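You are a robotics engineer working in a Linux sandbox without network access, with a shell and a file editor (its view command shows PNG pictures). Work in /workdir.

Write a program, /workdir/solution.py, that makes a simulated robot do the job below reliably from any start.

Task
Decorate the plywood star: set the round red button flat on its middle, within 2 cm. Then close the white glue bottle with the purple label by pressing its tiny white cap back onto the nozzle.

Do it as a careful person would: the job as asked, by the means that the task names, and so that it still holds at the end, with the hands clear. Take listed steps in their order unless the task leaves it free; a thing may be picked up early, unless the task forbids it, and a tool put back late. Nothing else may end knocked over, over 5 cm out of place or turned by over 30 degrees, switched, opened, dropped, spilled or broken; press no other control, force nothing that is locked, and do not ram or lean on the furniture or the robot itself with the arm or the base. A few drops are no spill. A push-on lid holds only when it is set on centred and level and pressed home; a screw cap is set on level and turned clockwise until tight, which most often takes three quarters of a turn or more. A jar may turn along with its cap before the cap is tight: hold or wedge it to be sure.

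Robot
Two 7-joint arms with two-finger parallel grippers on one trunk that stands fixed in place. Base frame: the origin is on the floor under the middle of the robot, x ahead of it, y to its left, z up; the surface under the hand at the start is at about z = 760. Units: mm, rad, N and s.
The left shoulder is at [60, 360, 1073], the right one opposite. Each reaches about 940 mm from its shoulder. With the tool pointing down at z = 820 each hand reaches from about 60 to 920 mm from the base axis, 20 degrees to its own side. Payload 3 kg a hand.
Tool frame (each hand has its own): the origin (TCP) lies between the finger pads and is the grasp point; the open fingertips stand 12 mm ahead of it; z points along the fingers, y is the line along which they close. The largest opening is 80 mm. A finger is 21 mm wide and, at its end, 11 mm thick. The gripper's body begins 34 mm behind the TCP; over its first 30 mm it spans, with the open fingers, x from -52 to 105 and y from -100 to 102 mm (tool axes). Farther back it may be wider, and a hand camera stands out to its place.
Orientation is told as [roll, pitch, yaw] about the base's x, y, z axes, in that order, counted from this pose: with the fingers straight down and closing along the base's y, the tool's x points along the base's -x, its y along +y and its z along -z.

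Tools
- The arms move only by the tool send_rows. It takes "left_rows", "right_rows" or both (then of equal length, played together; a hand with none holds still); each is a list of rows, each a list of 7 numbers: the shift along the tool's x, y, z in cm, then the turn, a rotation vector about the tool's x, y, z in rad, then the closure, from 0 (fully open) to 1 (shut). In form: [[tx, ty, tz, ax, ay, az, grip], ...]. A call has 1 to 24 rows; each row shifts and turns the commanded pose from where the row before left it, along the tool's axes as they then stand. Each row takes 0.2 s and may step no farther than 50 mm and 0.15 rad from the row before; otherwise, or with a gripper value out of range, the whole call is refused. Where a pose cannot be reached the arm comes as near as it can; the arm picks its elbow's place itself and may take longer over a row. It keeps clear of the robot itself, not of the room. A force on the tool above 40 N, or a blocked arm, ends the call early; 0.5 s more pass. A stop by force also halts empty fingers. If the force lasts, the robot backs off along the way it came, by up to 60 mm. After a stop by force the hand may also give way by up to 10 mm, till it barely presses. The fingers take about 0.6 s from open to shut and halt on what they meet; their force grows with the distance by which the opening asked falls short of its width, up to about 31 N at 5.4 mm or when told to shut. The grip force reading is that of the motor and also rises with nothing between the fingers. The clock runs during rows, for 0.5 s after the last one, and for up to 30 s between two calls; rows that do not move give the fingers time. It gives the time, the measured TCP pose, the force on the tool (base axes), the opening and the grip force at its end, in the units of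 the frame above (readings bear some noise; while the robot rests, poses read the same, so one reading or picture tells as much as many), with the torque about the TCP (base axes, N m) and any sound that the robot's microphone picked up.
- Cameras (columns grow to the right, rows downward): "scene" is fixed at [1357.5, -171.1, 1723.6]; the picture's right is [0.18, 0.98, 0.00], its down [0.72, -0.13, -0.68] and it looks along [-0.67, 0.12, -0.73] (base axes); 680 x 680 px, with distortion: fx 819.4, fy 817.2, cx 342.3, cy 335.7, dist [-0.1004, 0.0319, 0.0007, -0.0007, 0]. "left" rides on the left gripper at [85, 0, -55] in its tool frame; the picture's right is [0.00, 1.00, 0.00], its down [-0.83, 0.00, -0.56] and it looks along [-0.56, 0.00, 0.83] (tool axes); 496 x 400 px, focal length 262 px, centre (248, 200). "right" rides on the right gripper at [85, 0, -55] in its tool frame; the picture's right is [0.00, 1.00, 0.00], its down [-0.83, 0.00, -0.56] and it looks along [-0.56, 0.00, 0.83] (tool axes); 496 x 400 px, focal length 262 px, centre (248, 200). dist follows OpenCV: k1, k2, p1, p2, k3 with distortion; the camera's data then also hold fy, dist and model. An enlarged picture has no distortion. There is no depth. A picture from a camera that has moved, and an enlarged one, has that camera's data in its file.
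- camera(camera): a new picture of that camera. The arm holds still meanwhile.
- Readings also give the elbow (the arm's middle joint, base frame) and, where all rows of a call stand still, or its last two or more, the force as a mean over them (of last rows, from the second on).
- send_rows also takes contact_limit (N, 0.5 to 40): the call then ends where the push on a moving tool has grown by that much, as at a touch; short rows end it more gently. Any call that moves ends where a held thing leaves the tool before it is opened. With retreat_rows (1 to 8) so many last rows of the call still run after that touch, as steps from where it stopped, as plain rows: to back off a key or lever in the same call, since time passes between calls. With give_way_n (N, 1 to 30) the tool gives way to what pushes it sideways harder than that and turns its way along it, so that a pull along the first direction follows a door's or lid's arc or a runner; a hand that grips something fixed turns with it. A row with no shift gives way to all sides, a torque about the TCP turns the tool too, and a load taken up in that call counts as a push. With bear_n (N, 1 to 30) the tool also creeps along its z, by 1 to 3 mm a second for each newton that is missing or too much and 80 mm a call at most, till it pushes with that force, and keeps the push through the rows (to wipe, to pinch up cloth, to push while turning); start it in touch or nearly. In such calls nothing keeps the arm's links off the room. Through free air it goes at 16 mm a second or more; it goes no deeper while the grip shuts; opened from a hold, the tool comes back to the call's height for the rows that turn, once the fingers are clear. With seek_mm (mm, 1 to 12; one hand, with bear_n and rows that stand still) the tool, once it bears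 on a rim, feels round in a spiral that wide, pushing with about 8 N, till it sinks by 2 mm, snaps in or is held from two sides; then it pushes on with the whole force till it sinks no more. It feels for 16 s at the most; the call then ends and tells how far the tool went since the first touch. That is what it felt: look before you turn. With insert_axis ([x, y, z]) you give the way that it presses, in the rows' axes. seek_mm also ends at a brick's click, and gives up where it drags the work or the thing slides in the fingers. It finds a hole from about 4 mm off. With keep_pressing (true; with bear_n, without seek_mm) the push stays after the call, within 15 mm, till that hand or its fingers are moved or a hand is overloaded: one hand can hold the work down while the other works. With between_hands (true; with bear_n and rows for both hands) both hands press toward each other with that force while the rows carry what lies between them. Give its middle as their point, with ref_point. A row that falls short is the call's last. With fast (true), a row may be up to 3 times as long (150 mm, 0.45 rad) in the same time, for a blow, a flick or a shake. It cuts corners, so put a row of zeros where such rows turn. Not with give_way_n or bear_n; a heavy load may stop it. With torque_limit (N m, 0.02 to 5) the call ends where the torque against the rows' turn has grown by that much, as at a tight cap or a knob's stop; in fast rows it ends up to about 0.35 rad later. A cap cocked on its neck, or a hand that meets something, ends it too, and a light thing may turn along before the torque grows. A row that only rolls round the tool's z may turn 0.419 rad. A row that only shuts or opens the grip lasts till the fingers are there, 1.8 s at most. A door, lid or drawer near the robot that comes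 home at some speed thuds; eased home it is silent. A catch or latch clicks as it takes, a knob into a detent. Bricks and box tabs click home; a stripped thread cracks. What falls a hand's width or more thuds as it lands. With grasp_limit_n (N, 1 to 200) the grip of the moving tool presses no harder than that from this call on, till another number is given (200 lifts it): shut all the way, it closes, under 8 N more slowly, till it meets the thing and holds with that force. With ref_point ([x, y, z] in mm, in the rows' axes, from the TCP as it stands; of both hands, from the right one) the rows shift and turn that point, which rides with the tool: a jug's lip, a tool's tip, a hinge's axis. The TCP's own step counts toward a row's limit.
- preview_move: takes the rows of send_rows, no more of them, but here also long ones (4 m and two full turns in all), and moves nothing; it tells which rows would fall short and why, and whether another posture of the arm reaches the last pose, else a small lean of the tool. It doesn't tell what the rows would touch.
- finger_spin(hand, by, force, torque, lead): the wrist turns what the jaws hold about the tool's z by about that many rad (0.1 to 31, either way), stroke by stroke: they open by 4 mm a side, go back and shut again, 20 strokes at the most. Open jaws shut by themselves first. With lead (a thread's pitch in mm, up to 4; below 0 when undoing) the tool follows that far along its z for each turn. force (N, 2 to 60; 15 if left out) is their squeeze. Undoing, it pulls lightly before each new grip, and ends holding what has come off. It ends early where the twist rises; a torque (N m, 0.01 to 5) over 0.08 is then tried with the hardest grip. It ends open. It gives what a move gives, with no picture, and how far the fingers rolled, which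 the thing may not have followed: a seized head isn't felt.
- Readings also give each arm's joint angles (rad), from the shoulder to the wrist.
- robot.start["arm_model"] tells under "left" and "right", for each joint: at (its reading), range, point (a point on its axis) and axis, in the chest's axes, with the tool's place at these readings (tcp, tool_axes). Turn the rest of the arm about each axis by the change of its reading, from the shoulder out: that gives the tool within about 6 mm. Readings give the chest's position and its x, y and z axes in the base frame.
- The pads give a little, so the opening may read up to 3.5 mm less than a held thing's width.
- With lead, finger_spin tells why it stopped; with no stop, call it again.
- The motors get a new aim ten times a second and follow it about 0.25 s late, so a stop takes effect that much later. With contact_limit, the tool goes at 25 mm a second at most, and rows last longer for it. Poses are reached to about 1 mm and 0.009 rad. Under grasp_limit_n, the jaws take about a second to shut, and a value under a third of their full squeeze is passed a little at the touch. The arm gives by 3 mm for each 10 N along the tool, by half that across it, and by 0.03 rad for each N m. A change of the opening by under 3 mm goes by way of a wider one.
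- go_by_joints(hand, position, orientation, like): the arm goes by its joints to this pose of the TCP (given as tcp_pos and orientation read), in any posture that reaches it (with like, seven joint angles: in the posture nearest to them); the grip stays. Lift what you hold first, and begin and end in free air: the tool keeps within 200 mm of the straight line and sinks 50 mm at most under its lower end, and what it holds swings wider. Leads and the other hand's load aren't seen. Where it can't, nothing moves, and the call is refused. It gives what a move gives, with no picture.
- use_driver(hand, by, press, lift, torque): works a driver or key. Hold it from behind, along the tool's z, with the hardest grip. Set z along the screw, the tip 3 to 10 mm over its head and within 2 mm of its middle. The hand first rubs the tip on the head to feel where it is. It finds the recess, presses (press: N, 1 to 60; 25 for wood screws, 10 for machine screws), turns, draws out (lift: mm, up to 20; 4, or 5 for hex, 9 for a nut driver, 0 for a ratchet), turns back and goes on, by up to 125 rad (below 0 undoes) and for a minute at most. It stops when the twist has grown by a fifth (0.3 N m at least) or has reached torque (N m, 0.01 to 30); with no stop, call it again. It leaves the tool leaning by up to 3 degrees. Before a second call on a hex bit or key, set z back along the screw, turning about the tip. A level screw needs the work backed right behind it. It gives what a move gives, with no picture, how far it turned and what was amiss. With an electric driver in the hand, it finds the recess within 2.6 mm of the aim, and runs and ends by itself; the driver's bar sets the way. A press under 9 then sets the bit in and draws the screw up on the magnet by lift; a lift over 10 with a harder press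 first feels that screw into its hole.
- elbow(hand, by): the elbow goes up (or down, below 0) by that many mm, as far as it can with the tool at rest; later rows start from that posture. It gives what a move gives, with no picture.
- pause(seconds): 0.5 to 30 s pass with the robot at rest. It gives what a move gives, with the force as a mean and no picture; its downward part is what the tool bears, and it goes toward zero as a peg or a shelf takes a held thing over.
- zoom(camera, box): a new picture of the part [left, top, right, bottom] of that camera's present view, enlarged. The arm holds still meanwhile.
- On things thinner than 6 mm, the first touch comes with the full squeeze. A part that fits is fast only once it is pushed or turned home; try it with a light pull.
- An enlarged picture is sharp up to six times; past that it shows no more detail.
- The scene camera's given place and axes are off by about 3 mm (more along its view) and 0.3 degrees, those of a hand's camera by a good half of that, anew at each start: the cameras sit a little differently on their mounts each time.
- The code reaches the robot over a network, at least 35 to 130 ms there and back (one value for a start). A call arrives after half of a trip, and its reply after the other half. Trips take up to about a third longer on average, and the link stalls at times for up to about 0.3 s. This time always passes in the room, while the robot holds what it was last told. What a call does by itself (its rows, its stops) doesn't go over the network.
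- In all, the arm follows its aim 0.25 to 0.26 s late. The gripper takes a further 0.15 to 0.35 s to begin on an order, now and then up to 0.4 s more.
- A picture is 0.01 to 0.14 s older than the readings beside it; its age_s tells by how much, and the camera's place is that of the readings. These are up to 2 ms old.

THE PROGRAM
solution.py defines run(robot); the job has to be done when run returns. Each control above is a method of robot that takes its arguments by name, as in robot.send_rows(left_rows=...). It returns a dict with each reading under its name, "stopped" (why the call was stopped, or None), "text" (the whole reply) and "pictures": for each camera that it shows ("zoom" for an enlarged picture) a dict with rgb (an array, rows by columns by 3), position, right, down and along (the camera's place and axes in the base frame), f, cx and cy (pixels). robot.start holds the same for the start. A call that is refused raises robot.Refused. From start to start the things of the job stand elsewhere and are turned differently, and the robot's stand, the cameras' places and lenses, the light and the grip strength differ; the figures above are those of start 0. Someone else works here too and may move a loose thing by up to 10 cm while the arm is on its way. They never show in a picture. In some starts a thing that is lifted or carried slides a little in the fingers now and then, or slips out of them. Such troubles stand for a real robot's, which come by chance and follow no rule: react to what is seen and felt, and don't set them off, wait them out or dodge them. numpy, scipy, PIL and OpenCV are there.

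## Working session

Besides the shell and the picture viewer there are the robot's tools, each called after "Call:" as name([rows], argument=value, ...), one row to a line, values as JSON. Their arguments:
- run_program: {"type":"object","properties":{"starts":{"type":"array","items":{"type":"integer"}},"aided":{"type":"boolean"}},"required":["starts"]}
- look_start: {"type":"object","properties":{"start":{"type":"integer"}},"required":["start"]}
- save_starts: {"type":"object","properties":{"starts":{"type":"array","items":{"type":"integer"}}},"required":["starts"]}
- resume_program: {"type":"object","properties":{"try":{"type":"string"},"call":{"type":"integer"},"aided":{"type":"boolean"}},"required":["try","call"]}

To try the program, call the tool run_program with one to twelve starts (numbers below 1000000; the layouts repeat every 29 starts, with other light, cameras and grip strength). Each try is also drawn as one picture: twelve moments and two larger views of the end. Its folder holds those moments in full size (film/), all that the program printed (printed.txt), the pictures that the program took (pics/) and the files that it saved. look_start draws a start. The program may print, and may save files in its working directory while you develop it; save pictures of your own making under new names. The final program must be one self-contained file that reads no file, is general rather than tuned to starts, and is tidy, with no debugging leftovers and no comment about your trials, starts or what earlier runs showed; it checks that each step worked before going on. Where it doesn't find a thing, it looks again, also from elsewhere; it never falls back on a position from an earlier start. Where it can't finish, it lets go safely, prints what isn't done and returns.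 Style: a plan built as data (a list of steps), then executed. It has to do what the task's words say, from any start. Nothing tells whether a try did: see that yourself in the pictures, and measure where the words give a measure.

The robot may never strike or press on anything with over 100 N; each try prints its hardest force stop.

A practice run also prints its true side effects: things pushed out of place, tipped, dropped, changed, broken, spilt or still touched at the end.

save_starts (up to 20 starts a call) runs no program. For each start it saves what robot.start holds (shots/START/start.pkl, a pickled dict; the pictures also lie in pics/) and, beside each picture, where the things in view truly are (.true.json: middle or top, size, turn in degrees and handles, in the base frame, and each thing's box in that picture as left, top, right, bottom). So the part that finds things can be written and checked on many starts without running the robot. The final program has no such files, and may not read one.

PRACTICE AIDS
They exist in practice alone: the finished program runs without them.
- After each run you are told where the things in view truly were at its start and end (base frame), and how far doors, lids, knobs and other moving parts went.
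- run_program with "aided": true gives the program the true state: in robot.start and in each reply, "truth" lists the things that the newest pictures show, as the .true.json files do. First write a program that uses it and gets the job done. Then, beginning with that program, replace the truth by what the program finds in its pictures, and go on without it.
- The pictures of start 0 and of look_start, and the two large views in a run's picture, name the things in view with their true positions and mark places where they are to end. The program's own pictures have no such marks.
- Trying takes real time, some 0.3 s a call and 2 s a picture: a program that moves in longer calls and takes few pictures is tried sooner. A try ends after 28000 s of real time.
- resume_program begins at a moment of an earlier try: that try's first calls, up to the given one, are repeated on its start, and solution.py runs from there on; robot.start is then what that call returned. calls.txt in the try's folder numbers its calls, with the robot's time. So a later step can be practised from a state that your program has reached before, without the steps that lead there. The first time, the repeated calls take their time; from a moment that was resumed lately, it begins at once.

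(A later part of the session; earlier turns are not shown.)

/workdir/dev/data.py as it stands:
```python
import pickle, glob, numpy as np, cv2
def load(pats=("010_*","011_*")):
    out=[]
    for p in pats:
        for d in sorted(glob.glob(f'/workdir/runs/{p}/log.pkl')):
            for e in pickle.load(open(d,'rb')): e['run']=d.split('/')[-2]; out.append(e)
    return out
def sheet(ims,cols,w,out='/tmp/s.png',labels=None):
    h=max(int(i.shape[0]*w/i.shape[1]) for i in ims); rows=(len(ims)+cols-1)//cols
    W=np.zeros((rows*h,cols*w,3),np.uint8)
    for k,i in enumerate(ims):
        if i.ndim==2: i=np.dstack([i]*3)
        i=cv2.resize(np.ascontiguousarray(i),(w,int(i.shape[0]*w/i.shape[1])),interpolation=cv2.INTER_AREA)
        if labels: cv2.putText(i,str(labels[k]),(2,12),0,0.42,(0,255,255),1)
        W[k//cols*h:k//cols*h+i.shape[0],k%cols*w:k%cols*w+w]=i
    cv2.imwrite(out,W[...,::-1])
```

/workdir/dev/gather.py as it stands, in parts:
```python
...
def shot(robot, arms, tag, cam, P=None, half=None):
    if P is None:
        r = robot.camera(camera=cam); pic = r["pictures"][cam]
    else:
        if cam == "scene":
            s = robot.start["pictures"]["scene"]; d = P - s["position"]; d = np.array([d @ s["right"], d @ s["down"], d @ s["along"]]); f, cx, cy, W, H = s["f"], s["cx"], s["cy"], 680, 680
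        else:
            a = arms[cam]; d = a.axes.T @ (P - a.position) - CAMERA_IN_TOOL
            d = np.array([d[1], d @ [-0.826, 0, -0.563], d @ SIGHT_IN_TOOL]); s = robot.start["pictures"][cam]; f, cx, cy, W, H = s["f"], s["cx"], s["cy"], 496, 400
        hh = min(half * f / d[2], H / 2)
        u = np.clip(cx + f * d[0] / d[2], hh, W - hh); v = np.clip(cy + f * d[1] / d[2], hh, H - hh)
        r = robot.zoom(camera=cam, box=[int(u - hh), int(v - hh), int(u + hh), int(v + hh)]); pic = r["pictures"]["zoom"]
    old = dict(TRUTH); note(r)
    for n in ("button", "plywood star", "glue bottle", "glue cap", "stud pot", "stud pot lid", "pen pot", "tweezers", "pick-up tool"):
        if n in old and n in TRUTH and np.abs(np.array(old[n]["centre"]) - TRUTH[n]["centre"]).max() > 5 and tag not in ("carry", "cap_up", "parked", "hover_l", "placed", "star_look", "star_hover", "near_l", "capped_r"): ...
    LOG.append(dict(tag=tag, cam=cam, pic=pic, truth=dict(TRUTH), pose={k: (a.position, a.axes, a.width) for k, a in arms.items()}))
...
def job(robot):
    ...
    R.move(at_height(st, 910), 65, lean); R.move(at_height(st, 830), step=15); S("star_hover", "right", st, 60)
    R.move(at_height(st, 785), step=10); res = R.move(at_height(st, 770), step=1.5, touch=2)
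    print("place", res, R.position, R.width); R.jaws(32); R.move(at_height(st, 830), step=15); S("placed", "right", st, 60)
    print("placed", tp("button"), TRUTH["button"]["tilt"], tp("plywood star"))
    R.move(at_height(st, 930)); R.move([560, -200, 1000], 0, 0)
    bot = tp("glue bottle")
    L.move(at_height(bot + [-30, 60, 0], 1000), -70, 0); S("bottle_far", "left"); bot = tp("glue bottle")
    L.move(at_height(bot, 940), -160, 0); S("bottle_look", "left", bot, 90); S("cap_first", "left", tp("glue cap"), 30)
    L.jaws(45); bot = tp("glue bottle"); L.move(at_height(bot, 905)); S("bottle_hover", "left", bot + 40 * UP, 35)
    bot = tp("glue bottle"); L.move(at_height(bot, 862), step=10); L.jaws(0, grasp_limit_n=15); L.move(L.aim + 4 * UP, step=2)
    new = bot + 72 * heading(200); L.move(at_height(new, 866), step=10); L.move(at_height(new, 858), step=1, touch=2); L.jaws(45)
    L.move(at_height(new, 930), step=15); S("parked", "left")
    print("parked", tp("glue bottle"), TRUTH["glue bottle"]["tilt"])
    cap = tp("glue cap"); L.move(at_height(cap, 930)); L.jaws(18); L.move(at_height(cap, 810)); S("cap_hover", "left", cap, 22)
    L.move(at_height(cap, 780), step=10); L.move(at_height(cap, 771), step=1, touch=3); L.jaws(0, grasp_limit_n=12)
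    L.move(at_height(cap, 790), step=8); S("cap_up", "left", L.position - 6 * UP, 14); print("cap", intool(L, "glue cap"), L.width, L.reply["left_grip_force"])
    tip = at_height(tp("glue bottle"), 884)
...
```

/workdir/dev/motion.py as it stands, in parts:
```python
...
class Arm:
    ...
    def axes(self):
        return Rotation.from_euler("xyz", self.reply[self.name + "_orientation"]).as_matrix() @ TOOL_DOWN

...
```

View /tmp/s.png

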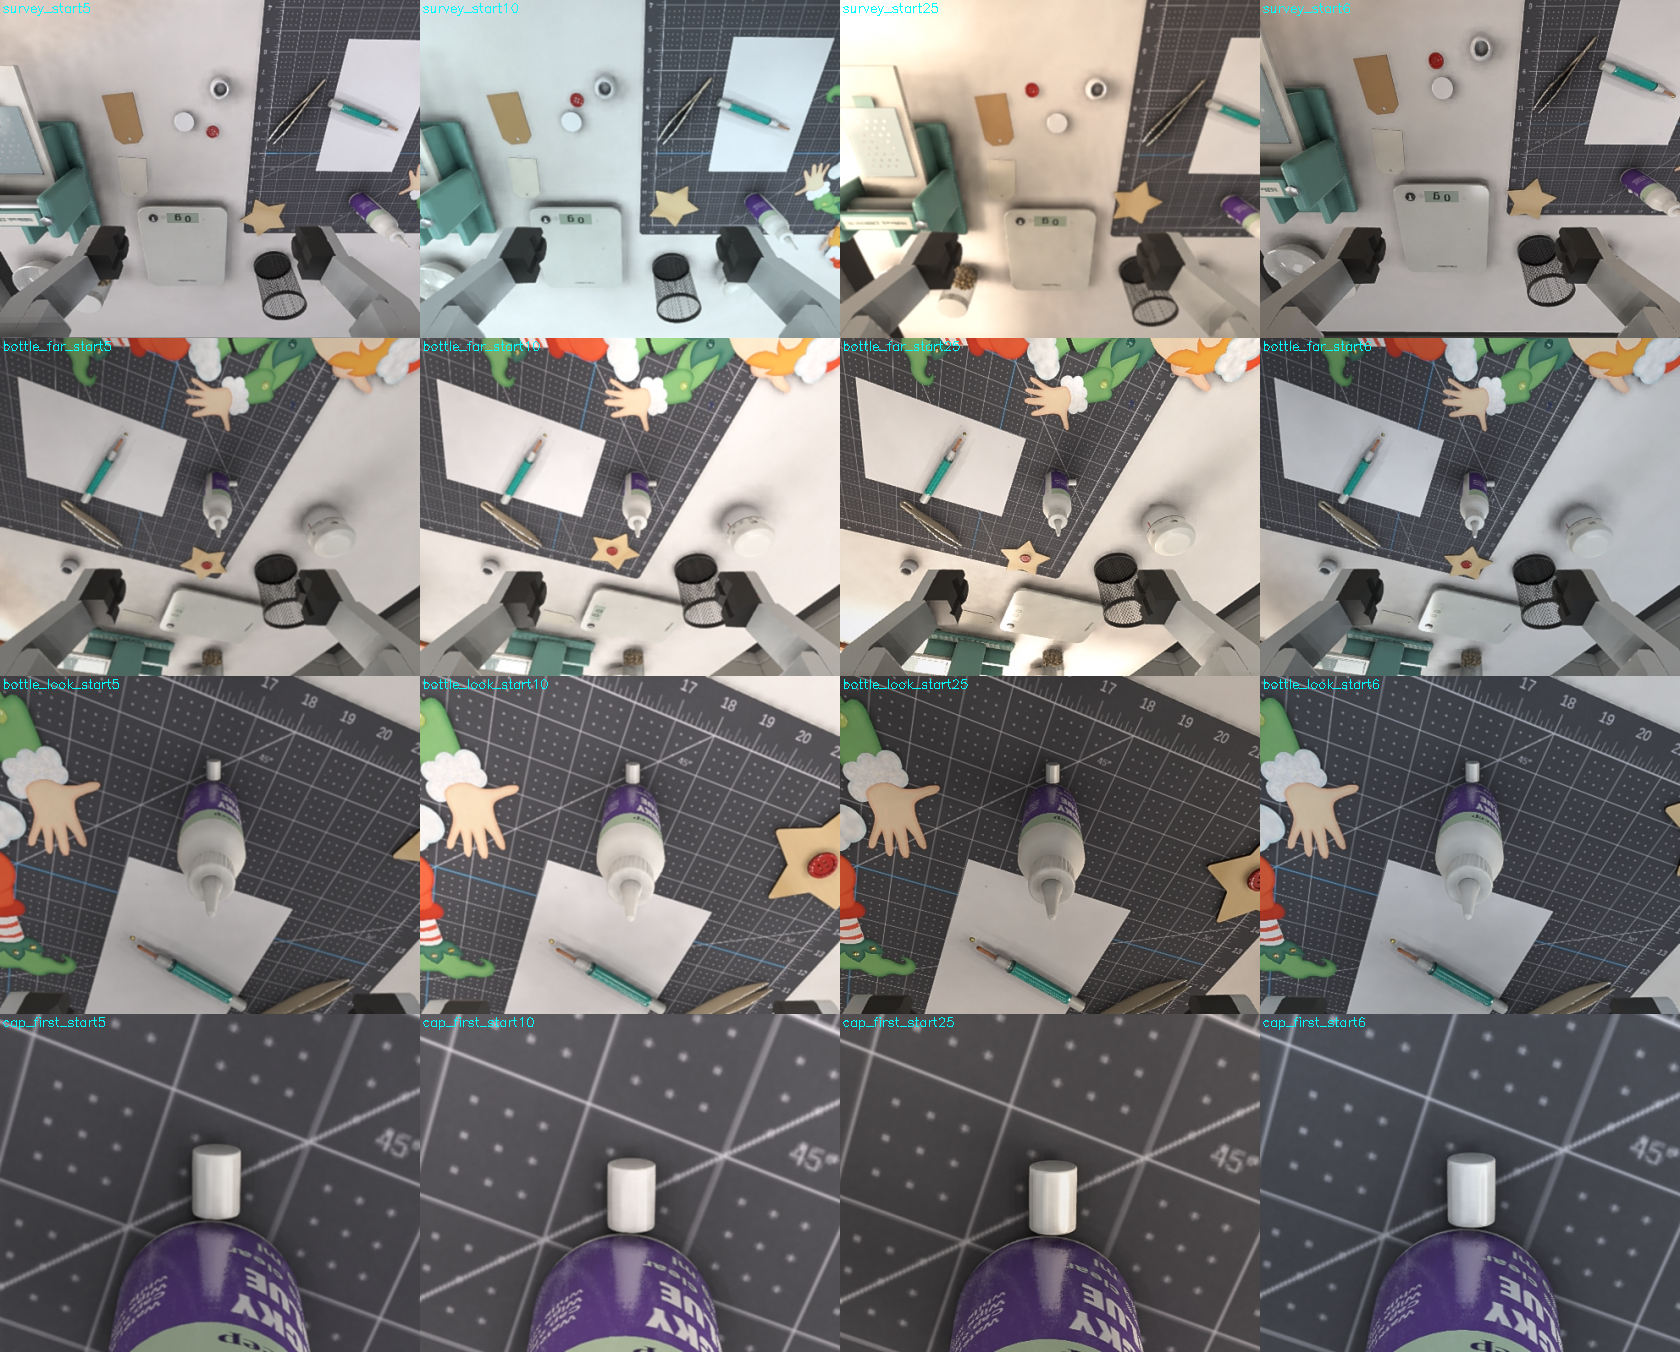

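View /tmp/s2.png

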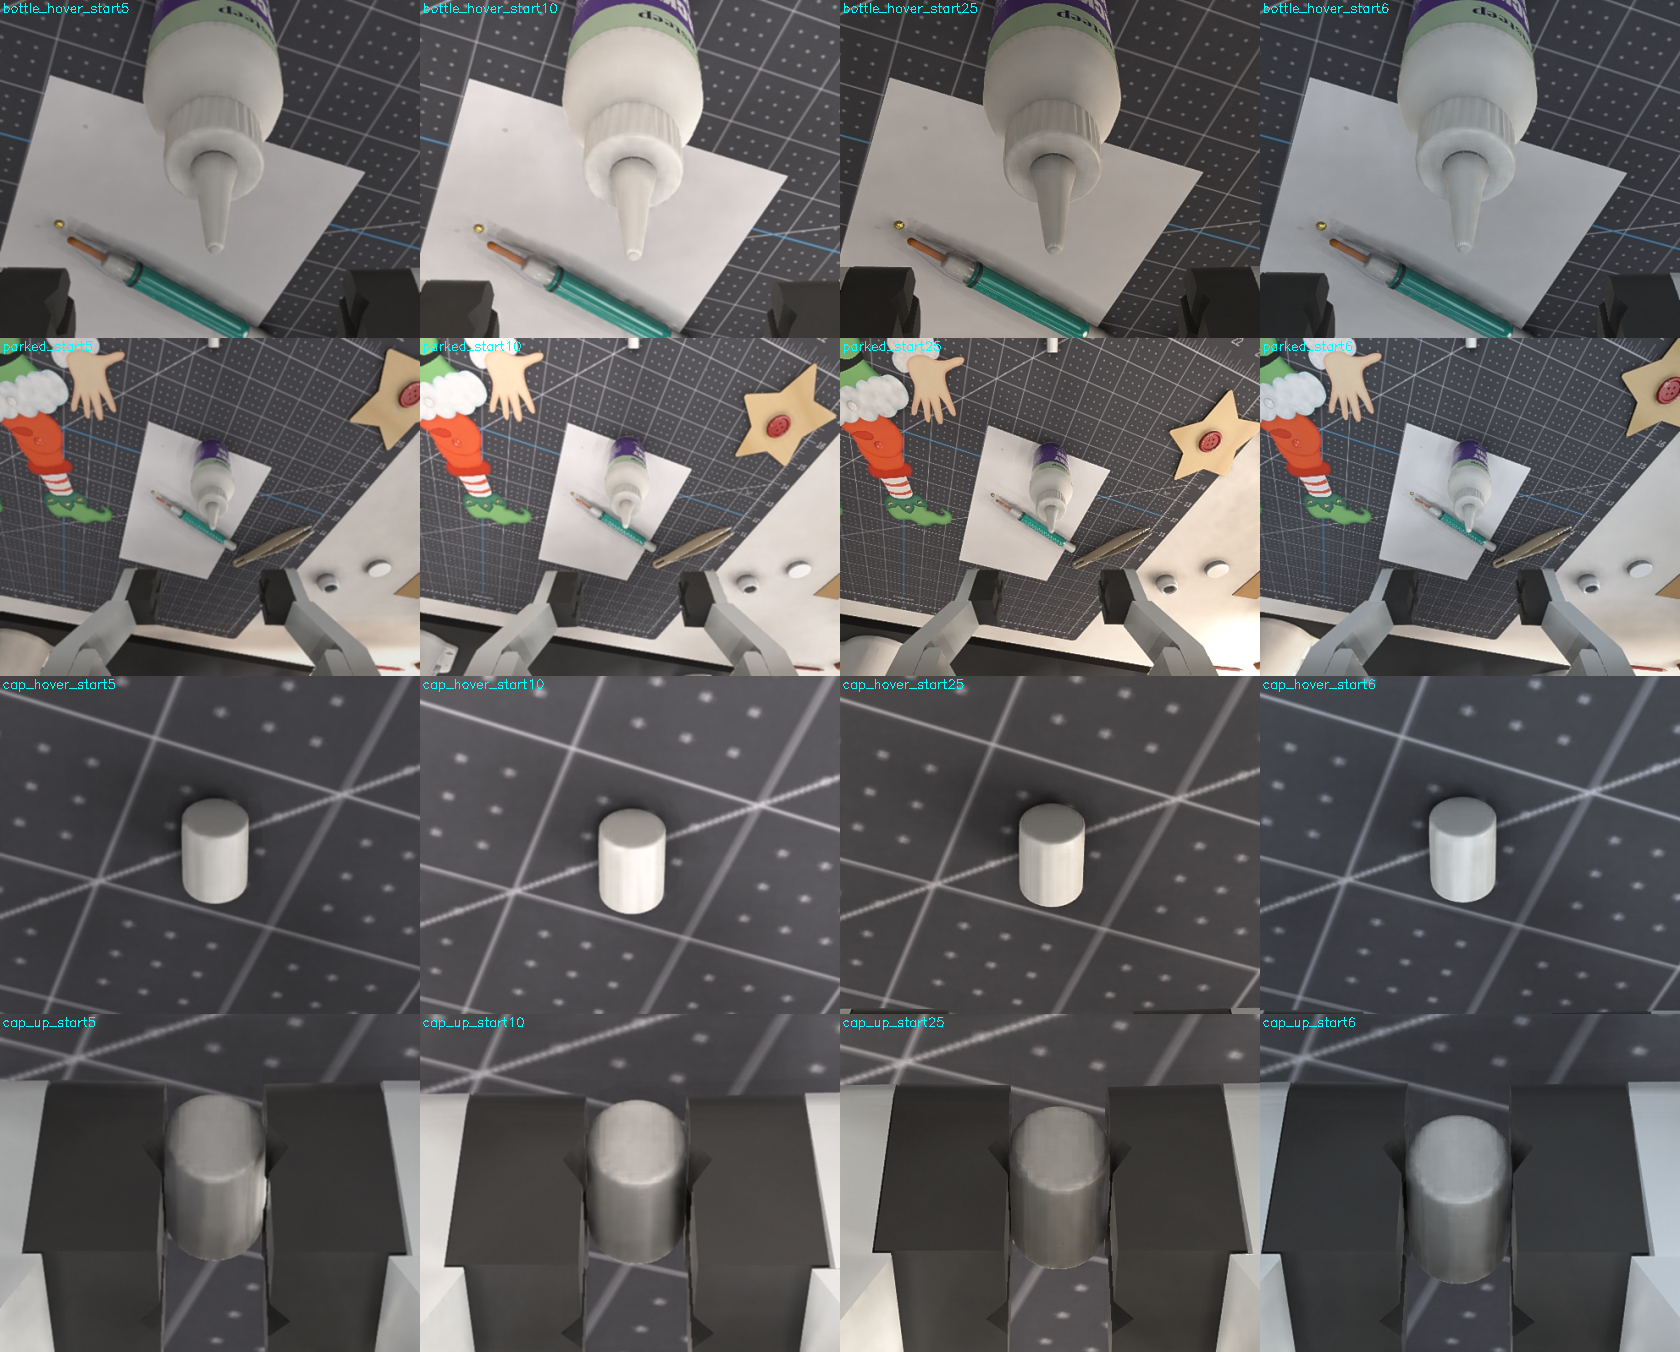

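```bash
cd /workdir; cat dev/prof.py | head -40; cat dev/p.sh; cat > dev/head.py <<'E'
import math
from dataclasses import dataclass
from functools import cached_property

import cv2
import numpy as np
from scipy import ndimage
from scipy.spatial.transform import Rotation

TABLE_Z = 761.0
UP = np.array([0.0, 0.0, 1.0])
TOOL_DOWN = np.diag([-1.0, 1.0, -1.0])
CAMERA_IN_TOOL = np.array([85.0, 0.0, -55.0])
SIGHT_IN_TOOL = np.array([-0.563, 0.0, 0.826])


def heading(degrees):
    a = math.radians(degrees)
    return np.array([math.cos(a), math.sin(a), 0.0])


def azimuth(vector):
    return math.degrees(math.atan2(vector[1], vector[0]))


def at_height(point, z):
    return np.array([point[0], point[1], z], float)


def unit(vectors):
    return vectors / np.linalg.norm(vectors, axis=-1, keepdims=True)


def spread(a, b):
    """Horizontal distance."""
    return np.linalg.norm((np.asarray(a) - b)[..., :2], axis=-1)


def tool_frame(yaw, lean=0.0):
    """Tool axes: turned by yaw about the vertical, fingers swung by lean towards that heading."""
    return Rotation.from_euler("yz", [-lean, yaw], degrees=True).as_matrix() @ TOOL_DOWN
E
cat > /tmp/a.py <<'E'
import sys; sys.path.insert(0,'dev')
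from data import *
D=load()
ims=[]
def edges(rgb,s=1.5,lo=0.012,hi=0.025):
    L=cv2.GaussianBlur(np.log(rgb.astype(np.float32)+25),(0,0),s)
    gx=cv2.Sobel(L,cv2.CV_32F,1,0)/8*s*2.5; gy=cv2.Sobel(L,cv2.CV_32F,0,1)/8*s*2.5
    return cv2.Canny((gx*4000).astype(np.int16),(gy*4000).astype(np.int16),lo*4000*3,hi*4000*3,L2gradient=True)
for t in ('bottle_hover','hover_l','hover_r','capped_r'):
    es=[e for e in D if e['tag']==t]
    for e in (es[1],es[3]): ims+= [e['pic']['rgb'],edges(e['pic']['rgb'])]
sheet(ims,4,496)
E
python3 /tmp/a.py
```

```text
import pickle,numpy as np,cv2,sys
def proj(pic,P):
    d=np.array(P,float)-pic['position']; z=d@pic['along']
    return np.stack([pic['cx']+pic['f']*(d@pic['right'])/z,pic['cy']+pic['f']*(d@pic['down'])/z],-1)
L=pickle.load(open('runs/009_start1/log.pkl','rb'))
L4=pickle.load(open('runs/004_start0/log.pkl','rb'))
def pic(e): return list(e[1]['pictures'].values())[0]
# unwrap the picture onto the vertical plane through the axis that faces the camera
def plane(p,base,lo,hi,half,s):
    v=base-p['position']; v[2]=0; v/=np.linalg.norm(v); a=np.array([-v[1],v[0],0])
    X,Z=np.meshgrid(np.arange(-half,half,1/s),np.arange(hi,lo,-1/s))
    uv=proj(p,base+X[...,None]*a+Z[...,None]*np.array([0,0,1])).astype(np.float32)
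    im=cv2.remap(p['rgb'],uv[...,0],uv[...,1],cv2.INTER_CUBIC)
    for z in range(lo,hi,5):
        y=int((hi-z)*s); cv2.line(im,(0,y),(12,y),(255,0,0),1); cv2.putText(im,str(z),(14,y+4),0,0.4,(255,0,0))
    for x in range(-half,half,5): cv2.line(im,(int((x+half)*s),0),(int((x+half)*s),12),(255,0,0),1)
    return im
ims=[plane(pic(L[3]),np.array([652.5,104,762.]),75,135,20,12),plane(pic(L[-1]),np.array([652.5,104,762.]),75,135,20,12),plane(pic(L4[0]),np.array([719,129,762.]),-40,140,30,4),plane(pic(L[2]),np.array([652.5,104,762.]),-40,140,30,4)]
cv2.imwrite('/tmp/s.png',np.hstack(ims)[...,::-1])
#!/bin/bash
for d in "$@"; do echo "== $d"; cat $d/printed.txt; done
```

View /tmp/s.png

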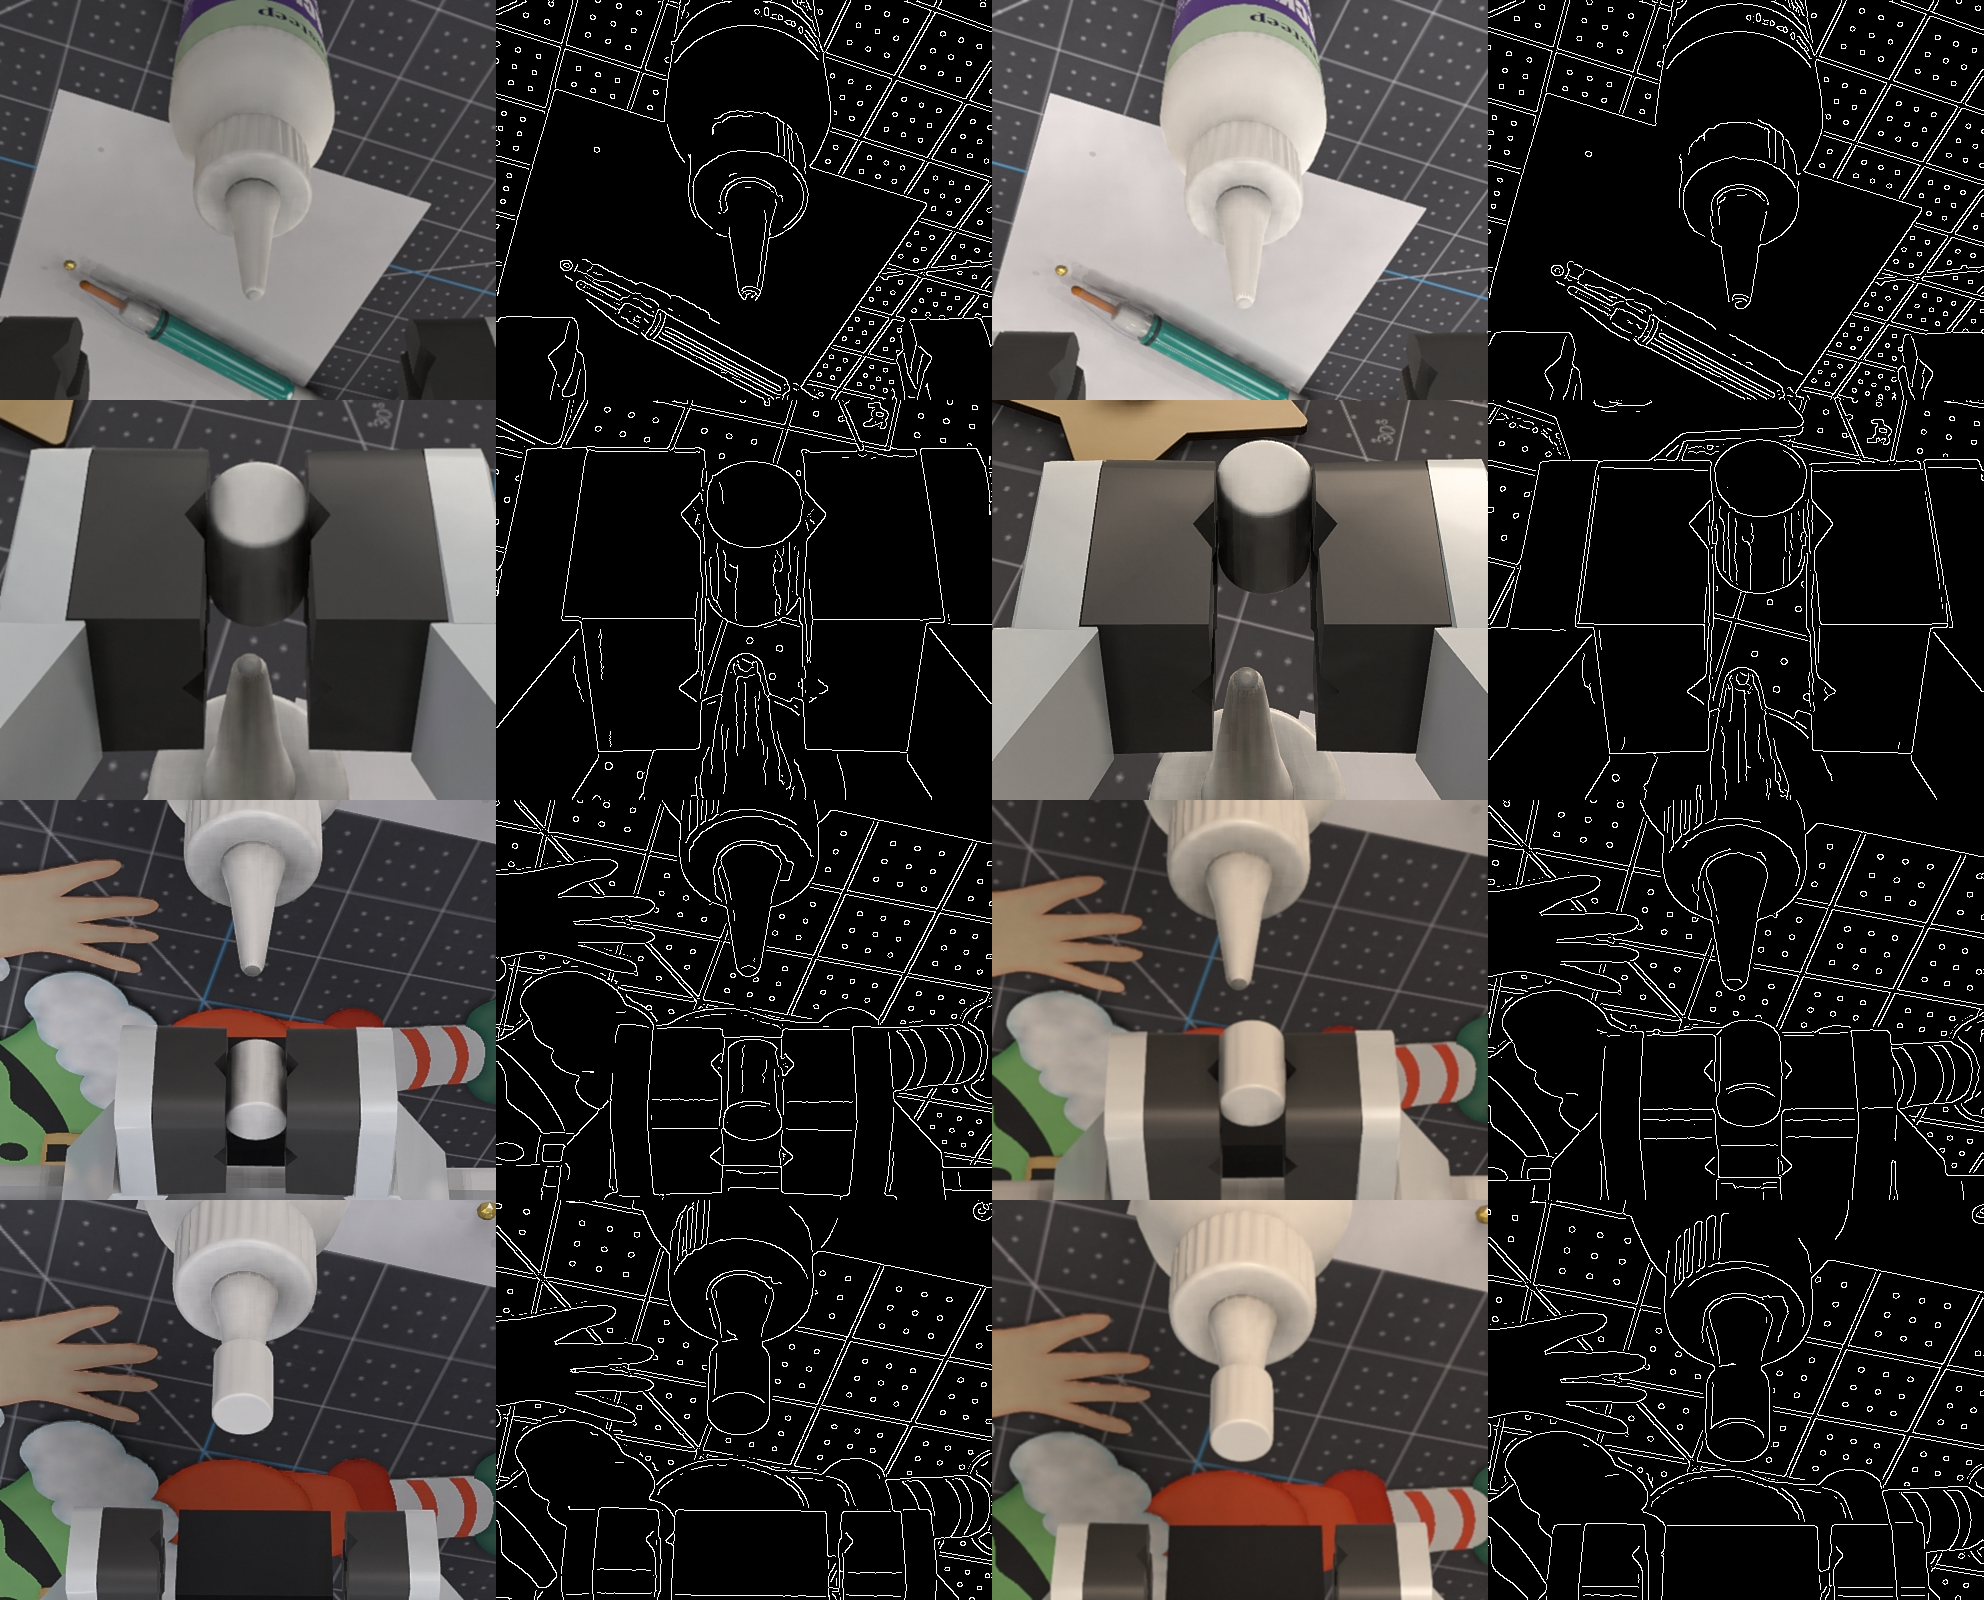

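```bash
cd /workdir; cat > dev/view.py <<'E'


# ---------------------------------------------------------------- pictures

EDGE_BINS = 12
FINGER_LINE = 0.27


class View:
    """A picture with the place of its camera."""

    def __init__(self, picture, white=1.0):
        self.rgb = picture["rgb"].astype(np.float32) / np.float32(white)
        self.eye = np.array(picture["position"], float)
        self.axes = np.array([picture["right"], picture["down"], picture["along"]], float)
        self.focal, self.centre = picture["f"], np.array([picture["cx"], picture["cy"]])
        self.size = np.array(self.rgb.shape[1::-1])

    def pixel(self, points):
        local = (points - self.eye) @ self.axes.T
        return self.centre + self.focal * local[..., :2] / np.maximum(local[..., 2:], 1.0)

    def ray(self, pixels):
        flat = (pixels - self.centre) / self.focal
        return flat @ self.axes[:2] + self.axes[2]

    def on_level(self, pixels, z):
        rays = self.ray(pixels)
        return self.eye + rays * np.asarray((z - self.eye[2]) / np.minimum(rays[..., 2], -0.05))[..., None]

    def shows(self, pixels):
        return ((pixels >= 2) & (pixels <= self.size - 3)).all(axis=-1)

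    def pixels_per_mm(self, point):
        return self.focal / ((point - self.eye) @ self.axes[2])

    def sample(self, image, points):
        pixels = self.pixel(points).astype(np.float32)
        return cv2.remap(image, pixels, None, cv2.INTER_LINEAR, borderMode=cv2.BORDER_REPLICATE), self.shows(pixels)

    @cached_property
    def gradient(self):
        """Steps in relative brightness, from the colour channel that shows them best."""
        smooth = cv2.GaussianBlur(np.log(self.rgb + 25), (0, 0), 1.5)
        across, down = cv2.Sobel(smooth, -1, 1, 0) * 0.47, cv2.Sobel(smooth, -1, 0, 1) * 0.47
        channel = np.argmax(across ** 2 + down ** 2, axis=2)[..., None]
        return [np.take_along_axis(part, channel, 2)[..., 0] for part in (across, down)]

    @cached_property
    def edges(self):
        across, down = self.gradient
        weak = max(0.03, 2.5 * np.percentile(np.hypot(across, down), 25))
        steps = [(part * 4000).astype(np.int16) for part in (across, down)]
        return cv2.Canny(*steps, weak * 4000, weak * 8000, L2gradient=True) > 0

    @cached_property
    def edge_distance(self):
        """For each direction of the edge normal: pixels to the nearest such edge."""
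        normal = np.arctan2(*self.gradient[::-1]) * EDGE_BINS / np.pi
        maps = []
        for k in range(EDGE_BINS):
            off = np.abs((normal - k + EDGE_BINS / 2) % EDGE_BINS - EDGE_BINS / 2)
            maps.append(cv2.distanceTransform(np.uint8(~(self.edges & (off < 1.1))), cv2.DIST_L2, 5))
        return np.array(maps)


def level_grid(centre, half, pitch, z):
    steps = np.arange(-half, half + pitch / 2, pitch)
    x, y = np.meshgrid(centre[0] + steps, centre[1] + steps, indexing="ij")
    return np.stack([x, y, np.full_like(x, z)], axis=-1)


# ---------------------------------------------------------------- turned shapes


@dataclass(frozen=True)
class Shape:
    """A turned thing: (height, radius) along its axis, the rings that show, and the part to match."""
    profile: tuple
    rings: tuple
    lowest: float = -math.inf
    spacing: float = 0.7

    def outline(self, place, axis, eye):
        """Points and tangents of the edges seen from the eye."""
        heights, radii = np.array(self.profile, float).T
        rise = (eye - place) @ axis
        away = np.linalg.norm(eye - place - rise * axis)
        front = (eye - place - rise * axis) / away
        points, tangents = [], []
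        for height, radius in self.rings:
            angle = np.arange(0, 2 * np.pi, self.spacing / radius)
            points.append(np.c_[radius * np.cos(angle), radius * np.sin(angle), np.full_like(angle, height)])
            tangents.append(np.c_[-np.sin(angle), np.cos(angle), np.zeros_like(angle)])
        for (h0, r0), (h1, r1) in zip(self.profile, self.profile[1:]):
            slope = (r1 - r0) / (h1 - h0)
            cosine = (r0 + slope * (rise - h0)) / away
            along = np.arange(self.spacing / 2, h1 - h0, self.spacing)[:, None]
            for side in (1, -1) if abs(cosine) < 1 and h0 >= self.lowest else ():
                outward = np.array([cosine, side * math.sqrt(1 - cosine ** 2), 0.0])
                points.append(r0 * outward + h0 * UP + along * (slope * outward + UP))
                tangents.append(np.tile(slope * outward + UP, (len(along), 1)))
        points, tangents = np.vstack(points), np.vstack(tangents)
        sight = points[:, None] + unit([away, 0.0, rise] - points)[:, None] * np.geomspace(0.5, 120, 24)[:, None]
        solid = np.interp(sight[..., 2], heights, radii, left=0, right=0)
        seen = (np.hypot(sight[..., 0], sight[..., 1]) > solid - 0.15).all(axis=1)
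        frame = np.array([front, np.cross(axis, front), axis])
        return place + points[seen] @ frame, tangents[seen] @ frame


BOTTLE_RADIUS, BOTTLE_HEIGHT, COLLAR_HEIGHT = 17.0, 122.0, 99.0
CAP_RADIUS, CAP_LENGTH, CAP_BORE = 4.3, 11.0, 3.15
BOTTLE_PROFILE = ((0, 17), (72, 17), (80, 15), (85.9, 10.6), (98.5, 10.6), (98.6, 4.8), (121.2, 1.65), (122, 1.1))
CAP_PROFILE = ((-5.5, 4.3), (5.5, 4.3))
BOTTLE = Shape(BOTTLE_PROFILE, ((1, 17), (48, 17), (62, 17), (98.5, 10.6), (98.6, 4.8)), spacing=2.0)
NOZZLE = Shape(BOTTLE_PROFILE, ((98.5, 10.6), (121.2, 1.65)), lowest=98.6, spacing=0.7)
CAP = Shape(CAP_PROFILE, CAP_PROFILE)


@dataclass
class Match:
    place: np.ndarray
    axis: np.ndarray
    score: float


def agreement(view, shape, place, axis, shifts, tolerance):
    """For each shift of the shape: the share of its outline that lies on edges of the picture."""
    points, tangents = shape.outline(place, axis, view.eye)
    along = view.pixel(points + 0.1 * tangents) - view.pixel(points)
    bins = np.rint(np.arctan2(along[:, 0], -along[:, 1]) * EDGE_BINS / np.pi).astype(int) % EDGE_BINS
    weights = np.linalg.norm(along, axis=1)
    pixels = np.rint(view.pixel(points + shifts[:, None])).astype(int)
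    shown = view.shows(pixels)
    pixels[~shown] = 0
    width = max(1.0, tolerance * view.pixels_per_mm(points.mean(axis=0)))
    near = np.exp(-0.5 * (view.edge_distance[bins, pixels[..., 1], pixels[..., 0]] / width) ** 2)
    return (near * shown) @ weights / np.maximum(shown @ weights, 0.6 * weights.sum())


def lattice(spans, step):
    """Shifts that fill the given half-spans (vectors) about a step apart."""
    ticks = [np.linspace(-1, 1, 2 * math.ceil(np.linalg.norm(span) / step) + 1) for span in spans]
    return np.stack(np.meshgrid(*ticks), axis=-1).reshape(-1, len(spans)) @ np.array(spans)


def match_shape(views, shape, place, spans, step, axis=UP, hinge=None, swing=0.0, finest=0.15):
    """Best pose of a shape: shifted within the spans, and swung about the hinge by up to so many degrees."""
    best, turn_step = Match(np.array(place, float), axis, 0.0), 15.0
    while True:
        shifts, found = lattice(spans, step), []
        for angle in np.arange(-swing, swing + 0.01, turn_step) if swing else (0.0,):
            turned = Rotation.from_rotvec(hinge * angle, degrees=True).apply(best.axis) if swing else axis
            scores = np.mean([agreement(v, shape, best.place, turned, shifts, 0.7 * step) for v in views], axis=0)
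            found.append(Match(best.place + shifts[scores.argmax()], turned, scores.max()))
        best = max(found, key=lambda match: match.score)
        if step <= finest:
            return best
        spans = [unit(np.array(span, float)) * 1.5 * step for span in spans]
        step, swing, turn_step = step / 2, swing and turn_step, turn_step / 2
E
cat > dev/lib.py <<'E'
import sys; sys.path.insert(0,'/workdir/dev')
from data import *
import time
exec(''.join(open(f'/workdir/dev/{n}.py').read() for n in ('head','view','find') if __import__('os').path.exists(f'/workdir/dev/{n}.py')))
def draw(im,view,shape,m,col=(0,255,0)):
    p,_=shape.outline(m.place,m.axis,view.eye)
    for u in view.pixel(p): cv2.circle(im,(int(round(u[0]*4)),int(round(u[1]*4))),4,col,-1,cv2.LINE_AA,2)
def tp(e,n): return np.array(e['truth'][n]['centre'],float)
X,Y=np.eye(3)[:2]
E
cat > /tmp/a.py <<'E'
exec(open('/workdir/dev/lib.py').read())
D=load(); ims=[]
rng=np.random.default_rng(0)
for t in ('bottle_far','bottle_look','bottle_hover','parked'):
    for k,e in enumerate([e for e in D if e['tag']==t]):
        v=View(e['pic']); b=at_height(tp(e,'glue bottle'),762); t0=time.time()
        m=match_shape([v],BOTTLE,b+[*rng.uniform(-15,15,2),0],[25*X,25*Y],2.0,finest=0.5)
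        m2=match_shape([v],BOTTLE,b+[-60,40,0],[25*X,25*Y],2.0,finest=0.5)
        print(t,e['run'],(m.place-b).round(1),round(m.score,2),'false',round(m2.score,2),round(time.time()-t0,2))
        if k in (1,3): im=e['pic']['rgb'].copy(); draw(im,v,BOTTLE,m); ims.append(im)
sheet(ims,4,496)
E
python3 /tmp/a.py
```

```text
bottle_far 010_start4 [ 0.3 -1.1  0. ] 0.56 false 0.32 0.21
bottle_far 010_start5 [ 1.1 -1.5  0. ] 0.56 false 0.33 0.17
bottle_far 011_start0 [ 2.2 -3.   0. ] 0.54 false 0.31 0.18
bottle_far 011_start10 [ 0.8 -3.2  0. ] 0.57 false 0.34 0.15
bottle_far 011_start18 [-0.6 -1.4  0. ] 0.52 false 0.32 0.19
bottle_far 011_start25 [ 0.9 -1.5  0. ] 0.52 false 0.36 0.18
bottle_far 011_start27 [ 0.6 -0.5  0. ] 0.58 false 0.35 0.15
bottle_far 011_start6 [-0.3 -2.   0. ] 0.58 false 0.32 0.15
bottle_far 011_start8 [-0.6  1.2  0. ] 0.59 false 0.33 0.14
bottle_far 011_start9 [ 1.2 -0.9  0. ] 0.54 false 0.32 0.15
bottle_look 010_start4 [-0.7 -0.7  0. ] 0.48 false 0.23 0.15
bottle_look 010_start5 [-0.2 -0.9  0. ] 0.48 false 0.23 0.15
bottle_look 011_start0 [-1.8 -1.6  0. ] 0.48 false 0.22 0.15
bottle_look 011_start10 [-2.4 -1.   0. ] 0.5 false 0.21 0.15
bottle_look 011_start18 [-0.2  0.2  0. ] 0.48 false 0.24 0.15
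bottle_look 011_start25 [-2.  -0.9  0. ] 0.56 false 0.23 0.15
bottle_look 011_start27 [-1.3 -1.5  0. ] 0.55 false 0.24 0.17
bottle_look 011_start6 [-0.7  0.6  0. ] 0.57 false 0.22 0.17
bottle_look 011_start8 [2.  0.6 0. ] 0.55 false 0.21 0.16
bottle_look 011_start9 [-1.9 -2.3  0. ] 0.57 false 0.23 0.17
bottle_hover 010_start4 [-0.7 -0.5  0. ] 0.57 false 0.12 0.16
bottle_hover 010_start5 [-1.  -0.5  0. ] 0.59 false 0.14 0.16
bottle_hover 011_start0 [-2.8 -1.3  0. ] 0.55 false 0.12 0.16
bottle_hover 011_start10 [-1.9 -0.7  0. ] 0.58 false 0.12 0.17
bottle_hover 011_start18 [-1.4 -0.6  0. ] 0.57 false 0.13 0.17
bottle_hover 011_start25 [-1.5 -1.1  0. ] 0.56 false 0.11 0.16
bottle_hover 011_start27 [-1.7 -1.7  0. ] 0.57 false 0.11 0.15
bottle_hover 011_start6 [-1.6  0.5  0. ] 0.58 false 0.17 0.16
bottle_hover 011_start8 [1.4 0.2 0. ] 0.56 false 0.11 0.16
bottle_hover 011_start9 [-1.4 -1.9  0. ] 0.59 false 0.12 0.16
parked 010_start4 [ 0.1 -0.4  0. ] 0.4 false 0.21 0.16
parked 010_start5 [-0.2 -0.9  0. ] 0.42 false 0.16 0.16
parked 011_start0 [ 0.2 -0.6  0. ] 0.48 false 0.21 0.15
parked 011_start10 [-2.2 -0.2  0. ] 0.46 false 0.19 0.15
parked 011_start18 [-0.7  0.6  0. ] 0.42 false 0.16 0.15
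parked 011_start25 [-1.9 -0.1  0. ] 0.46 false 0.15 0.15
parked 011_start27 [-1.3 -1.2  0. ] 0.47 false 0.2 0.16
parked 011_start6 [-1.4  1.1  0. ] 0.45 false 0.15 0.15
parked 011_start8 [1.7 0.9 0. ] 0.47 false 0.2 0.15
parked 011_start9 [-0.9 -1.7  0. ] 0.45 false 0.16 0.15
```

View /tmp/s.png

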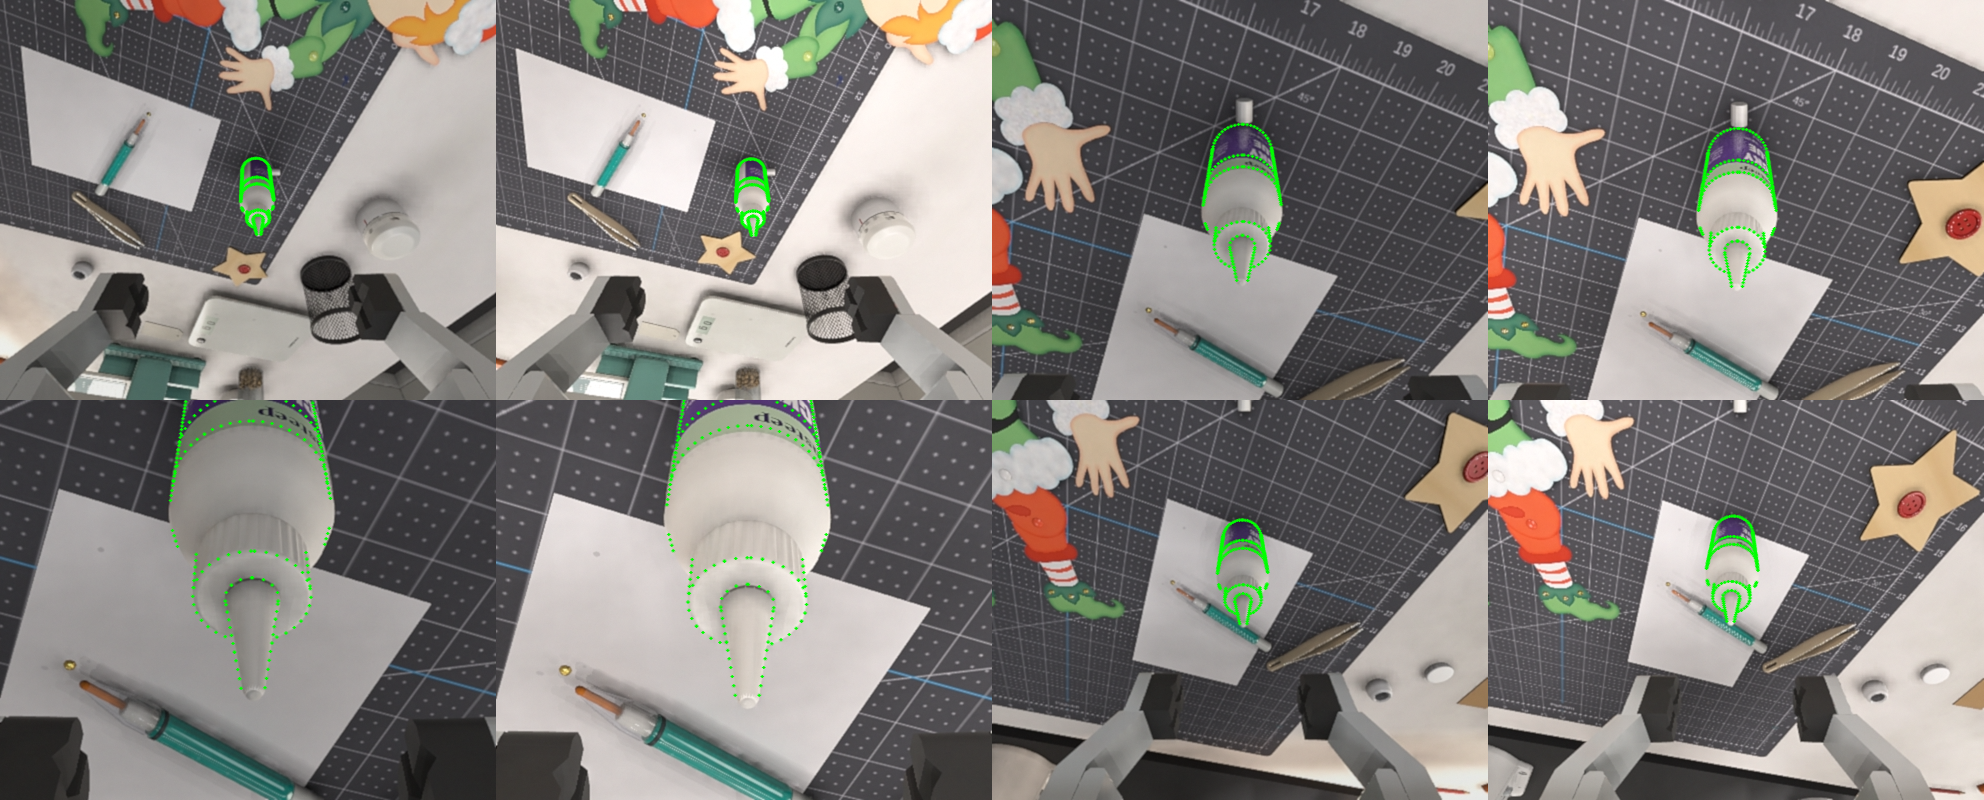

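```bash
cd /workdir; cat > /tmp/a.py <<'E'
exec(open('/workdir/dev/lib.py').read())
D=load()
S=[]
for e in D:
    if e['tag'] in ('bottle_look','bottle_hover','hover_r','scene_bottle') and e['run'] in ('010_start4','011_start6','011_start8','011_start9','011_start25'):
        S.append([View(e['pic']),at_height(tp(e,'glue bottle'),762),e['tag']])
def mk(p):
    prof=((0,p['R']),(p['h1'],p['R']),(p['h2'],p['r2']),(p['h3'],p['rc']),(p['hc'],p['rc2']),(p['hc']+.1,p['rn']),(121.2,p['rt']),(122,1.1))
    return Shape(prof,((p['l0'],p['R']),(p['l1'],p['R']),(p['l2'],p['R']),(p['h3']+.1,p['rc']),(p['hc'],p['rc2']),(p['hc']+.1,p['rn']),(121.2,p['rt'])),spacing=1.5)
p=dict(R=17,h1=72,h2=80,r2=15,h3=85.9,rc=10.6,rc2=10.6,hc=98.5,rn=4.8,rt=1.65,l0=1,l1=48,l2=62)
Z=UP
for it in range(3):
    for s in S: s[1]=match_shape([s[0]],mk(p),s[1],[3*X,3*Y,2*Z] if it==0 else [X*.6,Y*.6,Z*.6],1.0 if it==0 else .5,finest=0.2).place
    def sc(p): sh=mk(p); return np.mean([agreement(s[0],sh,s[1],UP,lattice([X*.2,Y*.2],.2),0.25).max() for s in S])
    for k in p:
        ds=np.array([-2,-1,-.5,0,.5,1,2])*(0.25 if k[0] in 'rR' else 1)/(1+it)
        v=[sc({**p,k:p[k]+d}) for d in ds]; p[k]=round(float(p[k]+ds[np.argmax(v)]),2)
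    print(round(sc(p),3),p)
ims=[]
for s in S[:8]:
    im=s[0].rgb.astype(np.uint8); draw(im,s[0],mk(p),Match(s[1],UP,0)); ims.append(im[:400,:496] if s[2]!='scene_bottle' else cv2.resize(im[200:480,170:517],(496,400)))
sheet(ims,4,496)
E
time python3 /tmp/a.py
```

```text
0.536 {'R': 17.25, 'h1': 72.0, 'h2': 79.5, 'r2': 15.0, 'h3': 85.9, 'rc': 10.6, 'rc2': 10.6, 'hc': 98.5, 'rn': 4.8, 'rt': 1.52, 'l0': 1.5, 'l1': 50.0, 'l2': 64.0}
0.573 {'R': 17.31, 'h1': 72.5, 'h2': 79.25, 'r2': 15.0, 'h3': 85.9, 'rc': 10.6, 'rc2': 10.6, 'hc': 98.5, 'rn': 4.86, 'rt': 1.46, 'l0': 1.75, 'l1': 51.0, 'l2': 64.5}
0.584 {'R': 17.31, 'h1': 72.5, 'h2': 79.25, 'r2': 15.0, 'h3': 85.9, 'rc': 10.6, 'rc2': 10.6, 'hc': 98.5, 'rn': 4.86, 'rt': 1.46, 'l0': 1.75, 'l1': 51.67, 'l2': 64.5}
real	0m23.695s
user	0m22.:00s
sys	0m0.852s
```

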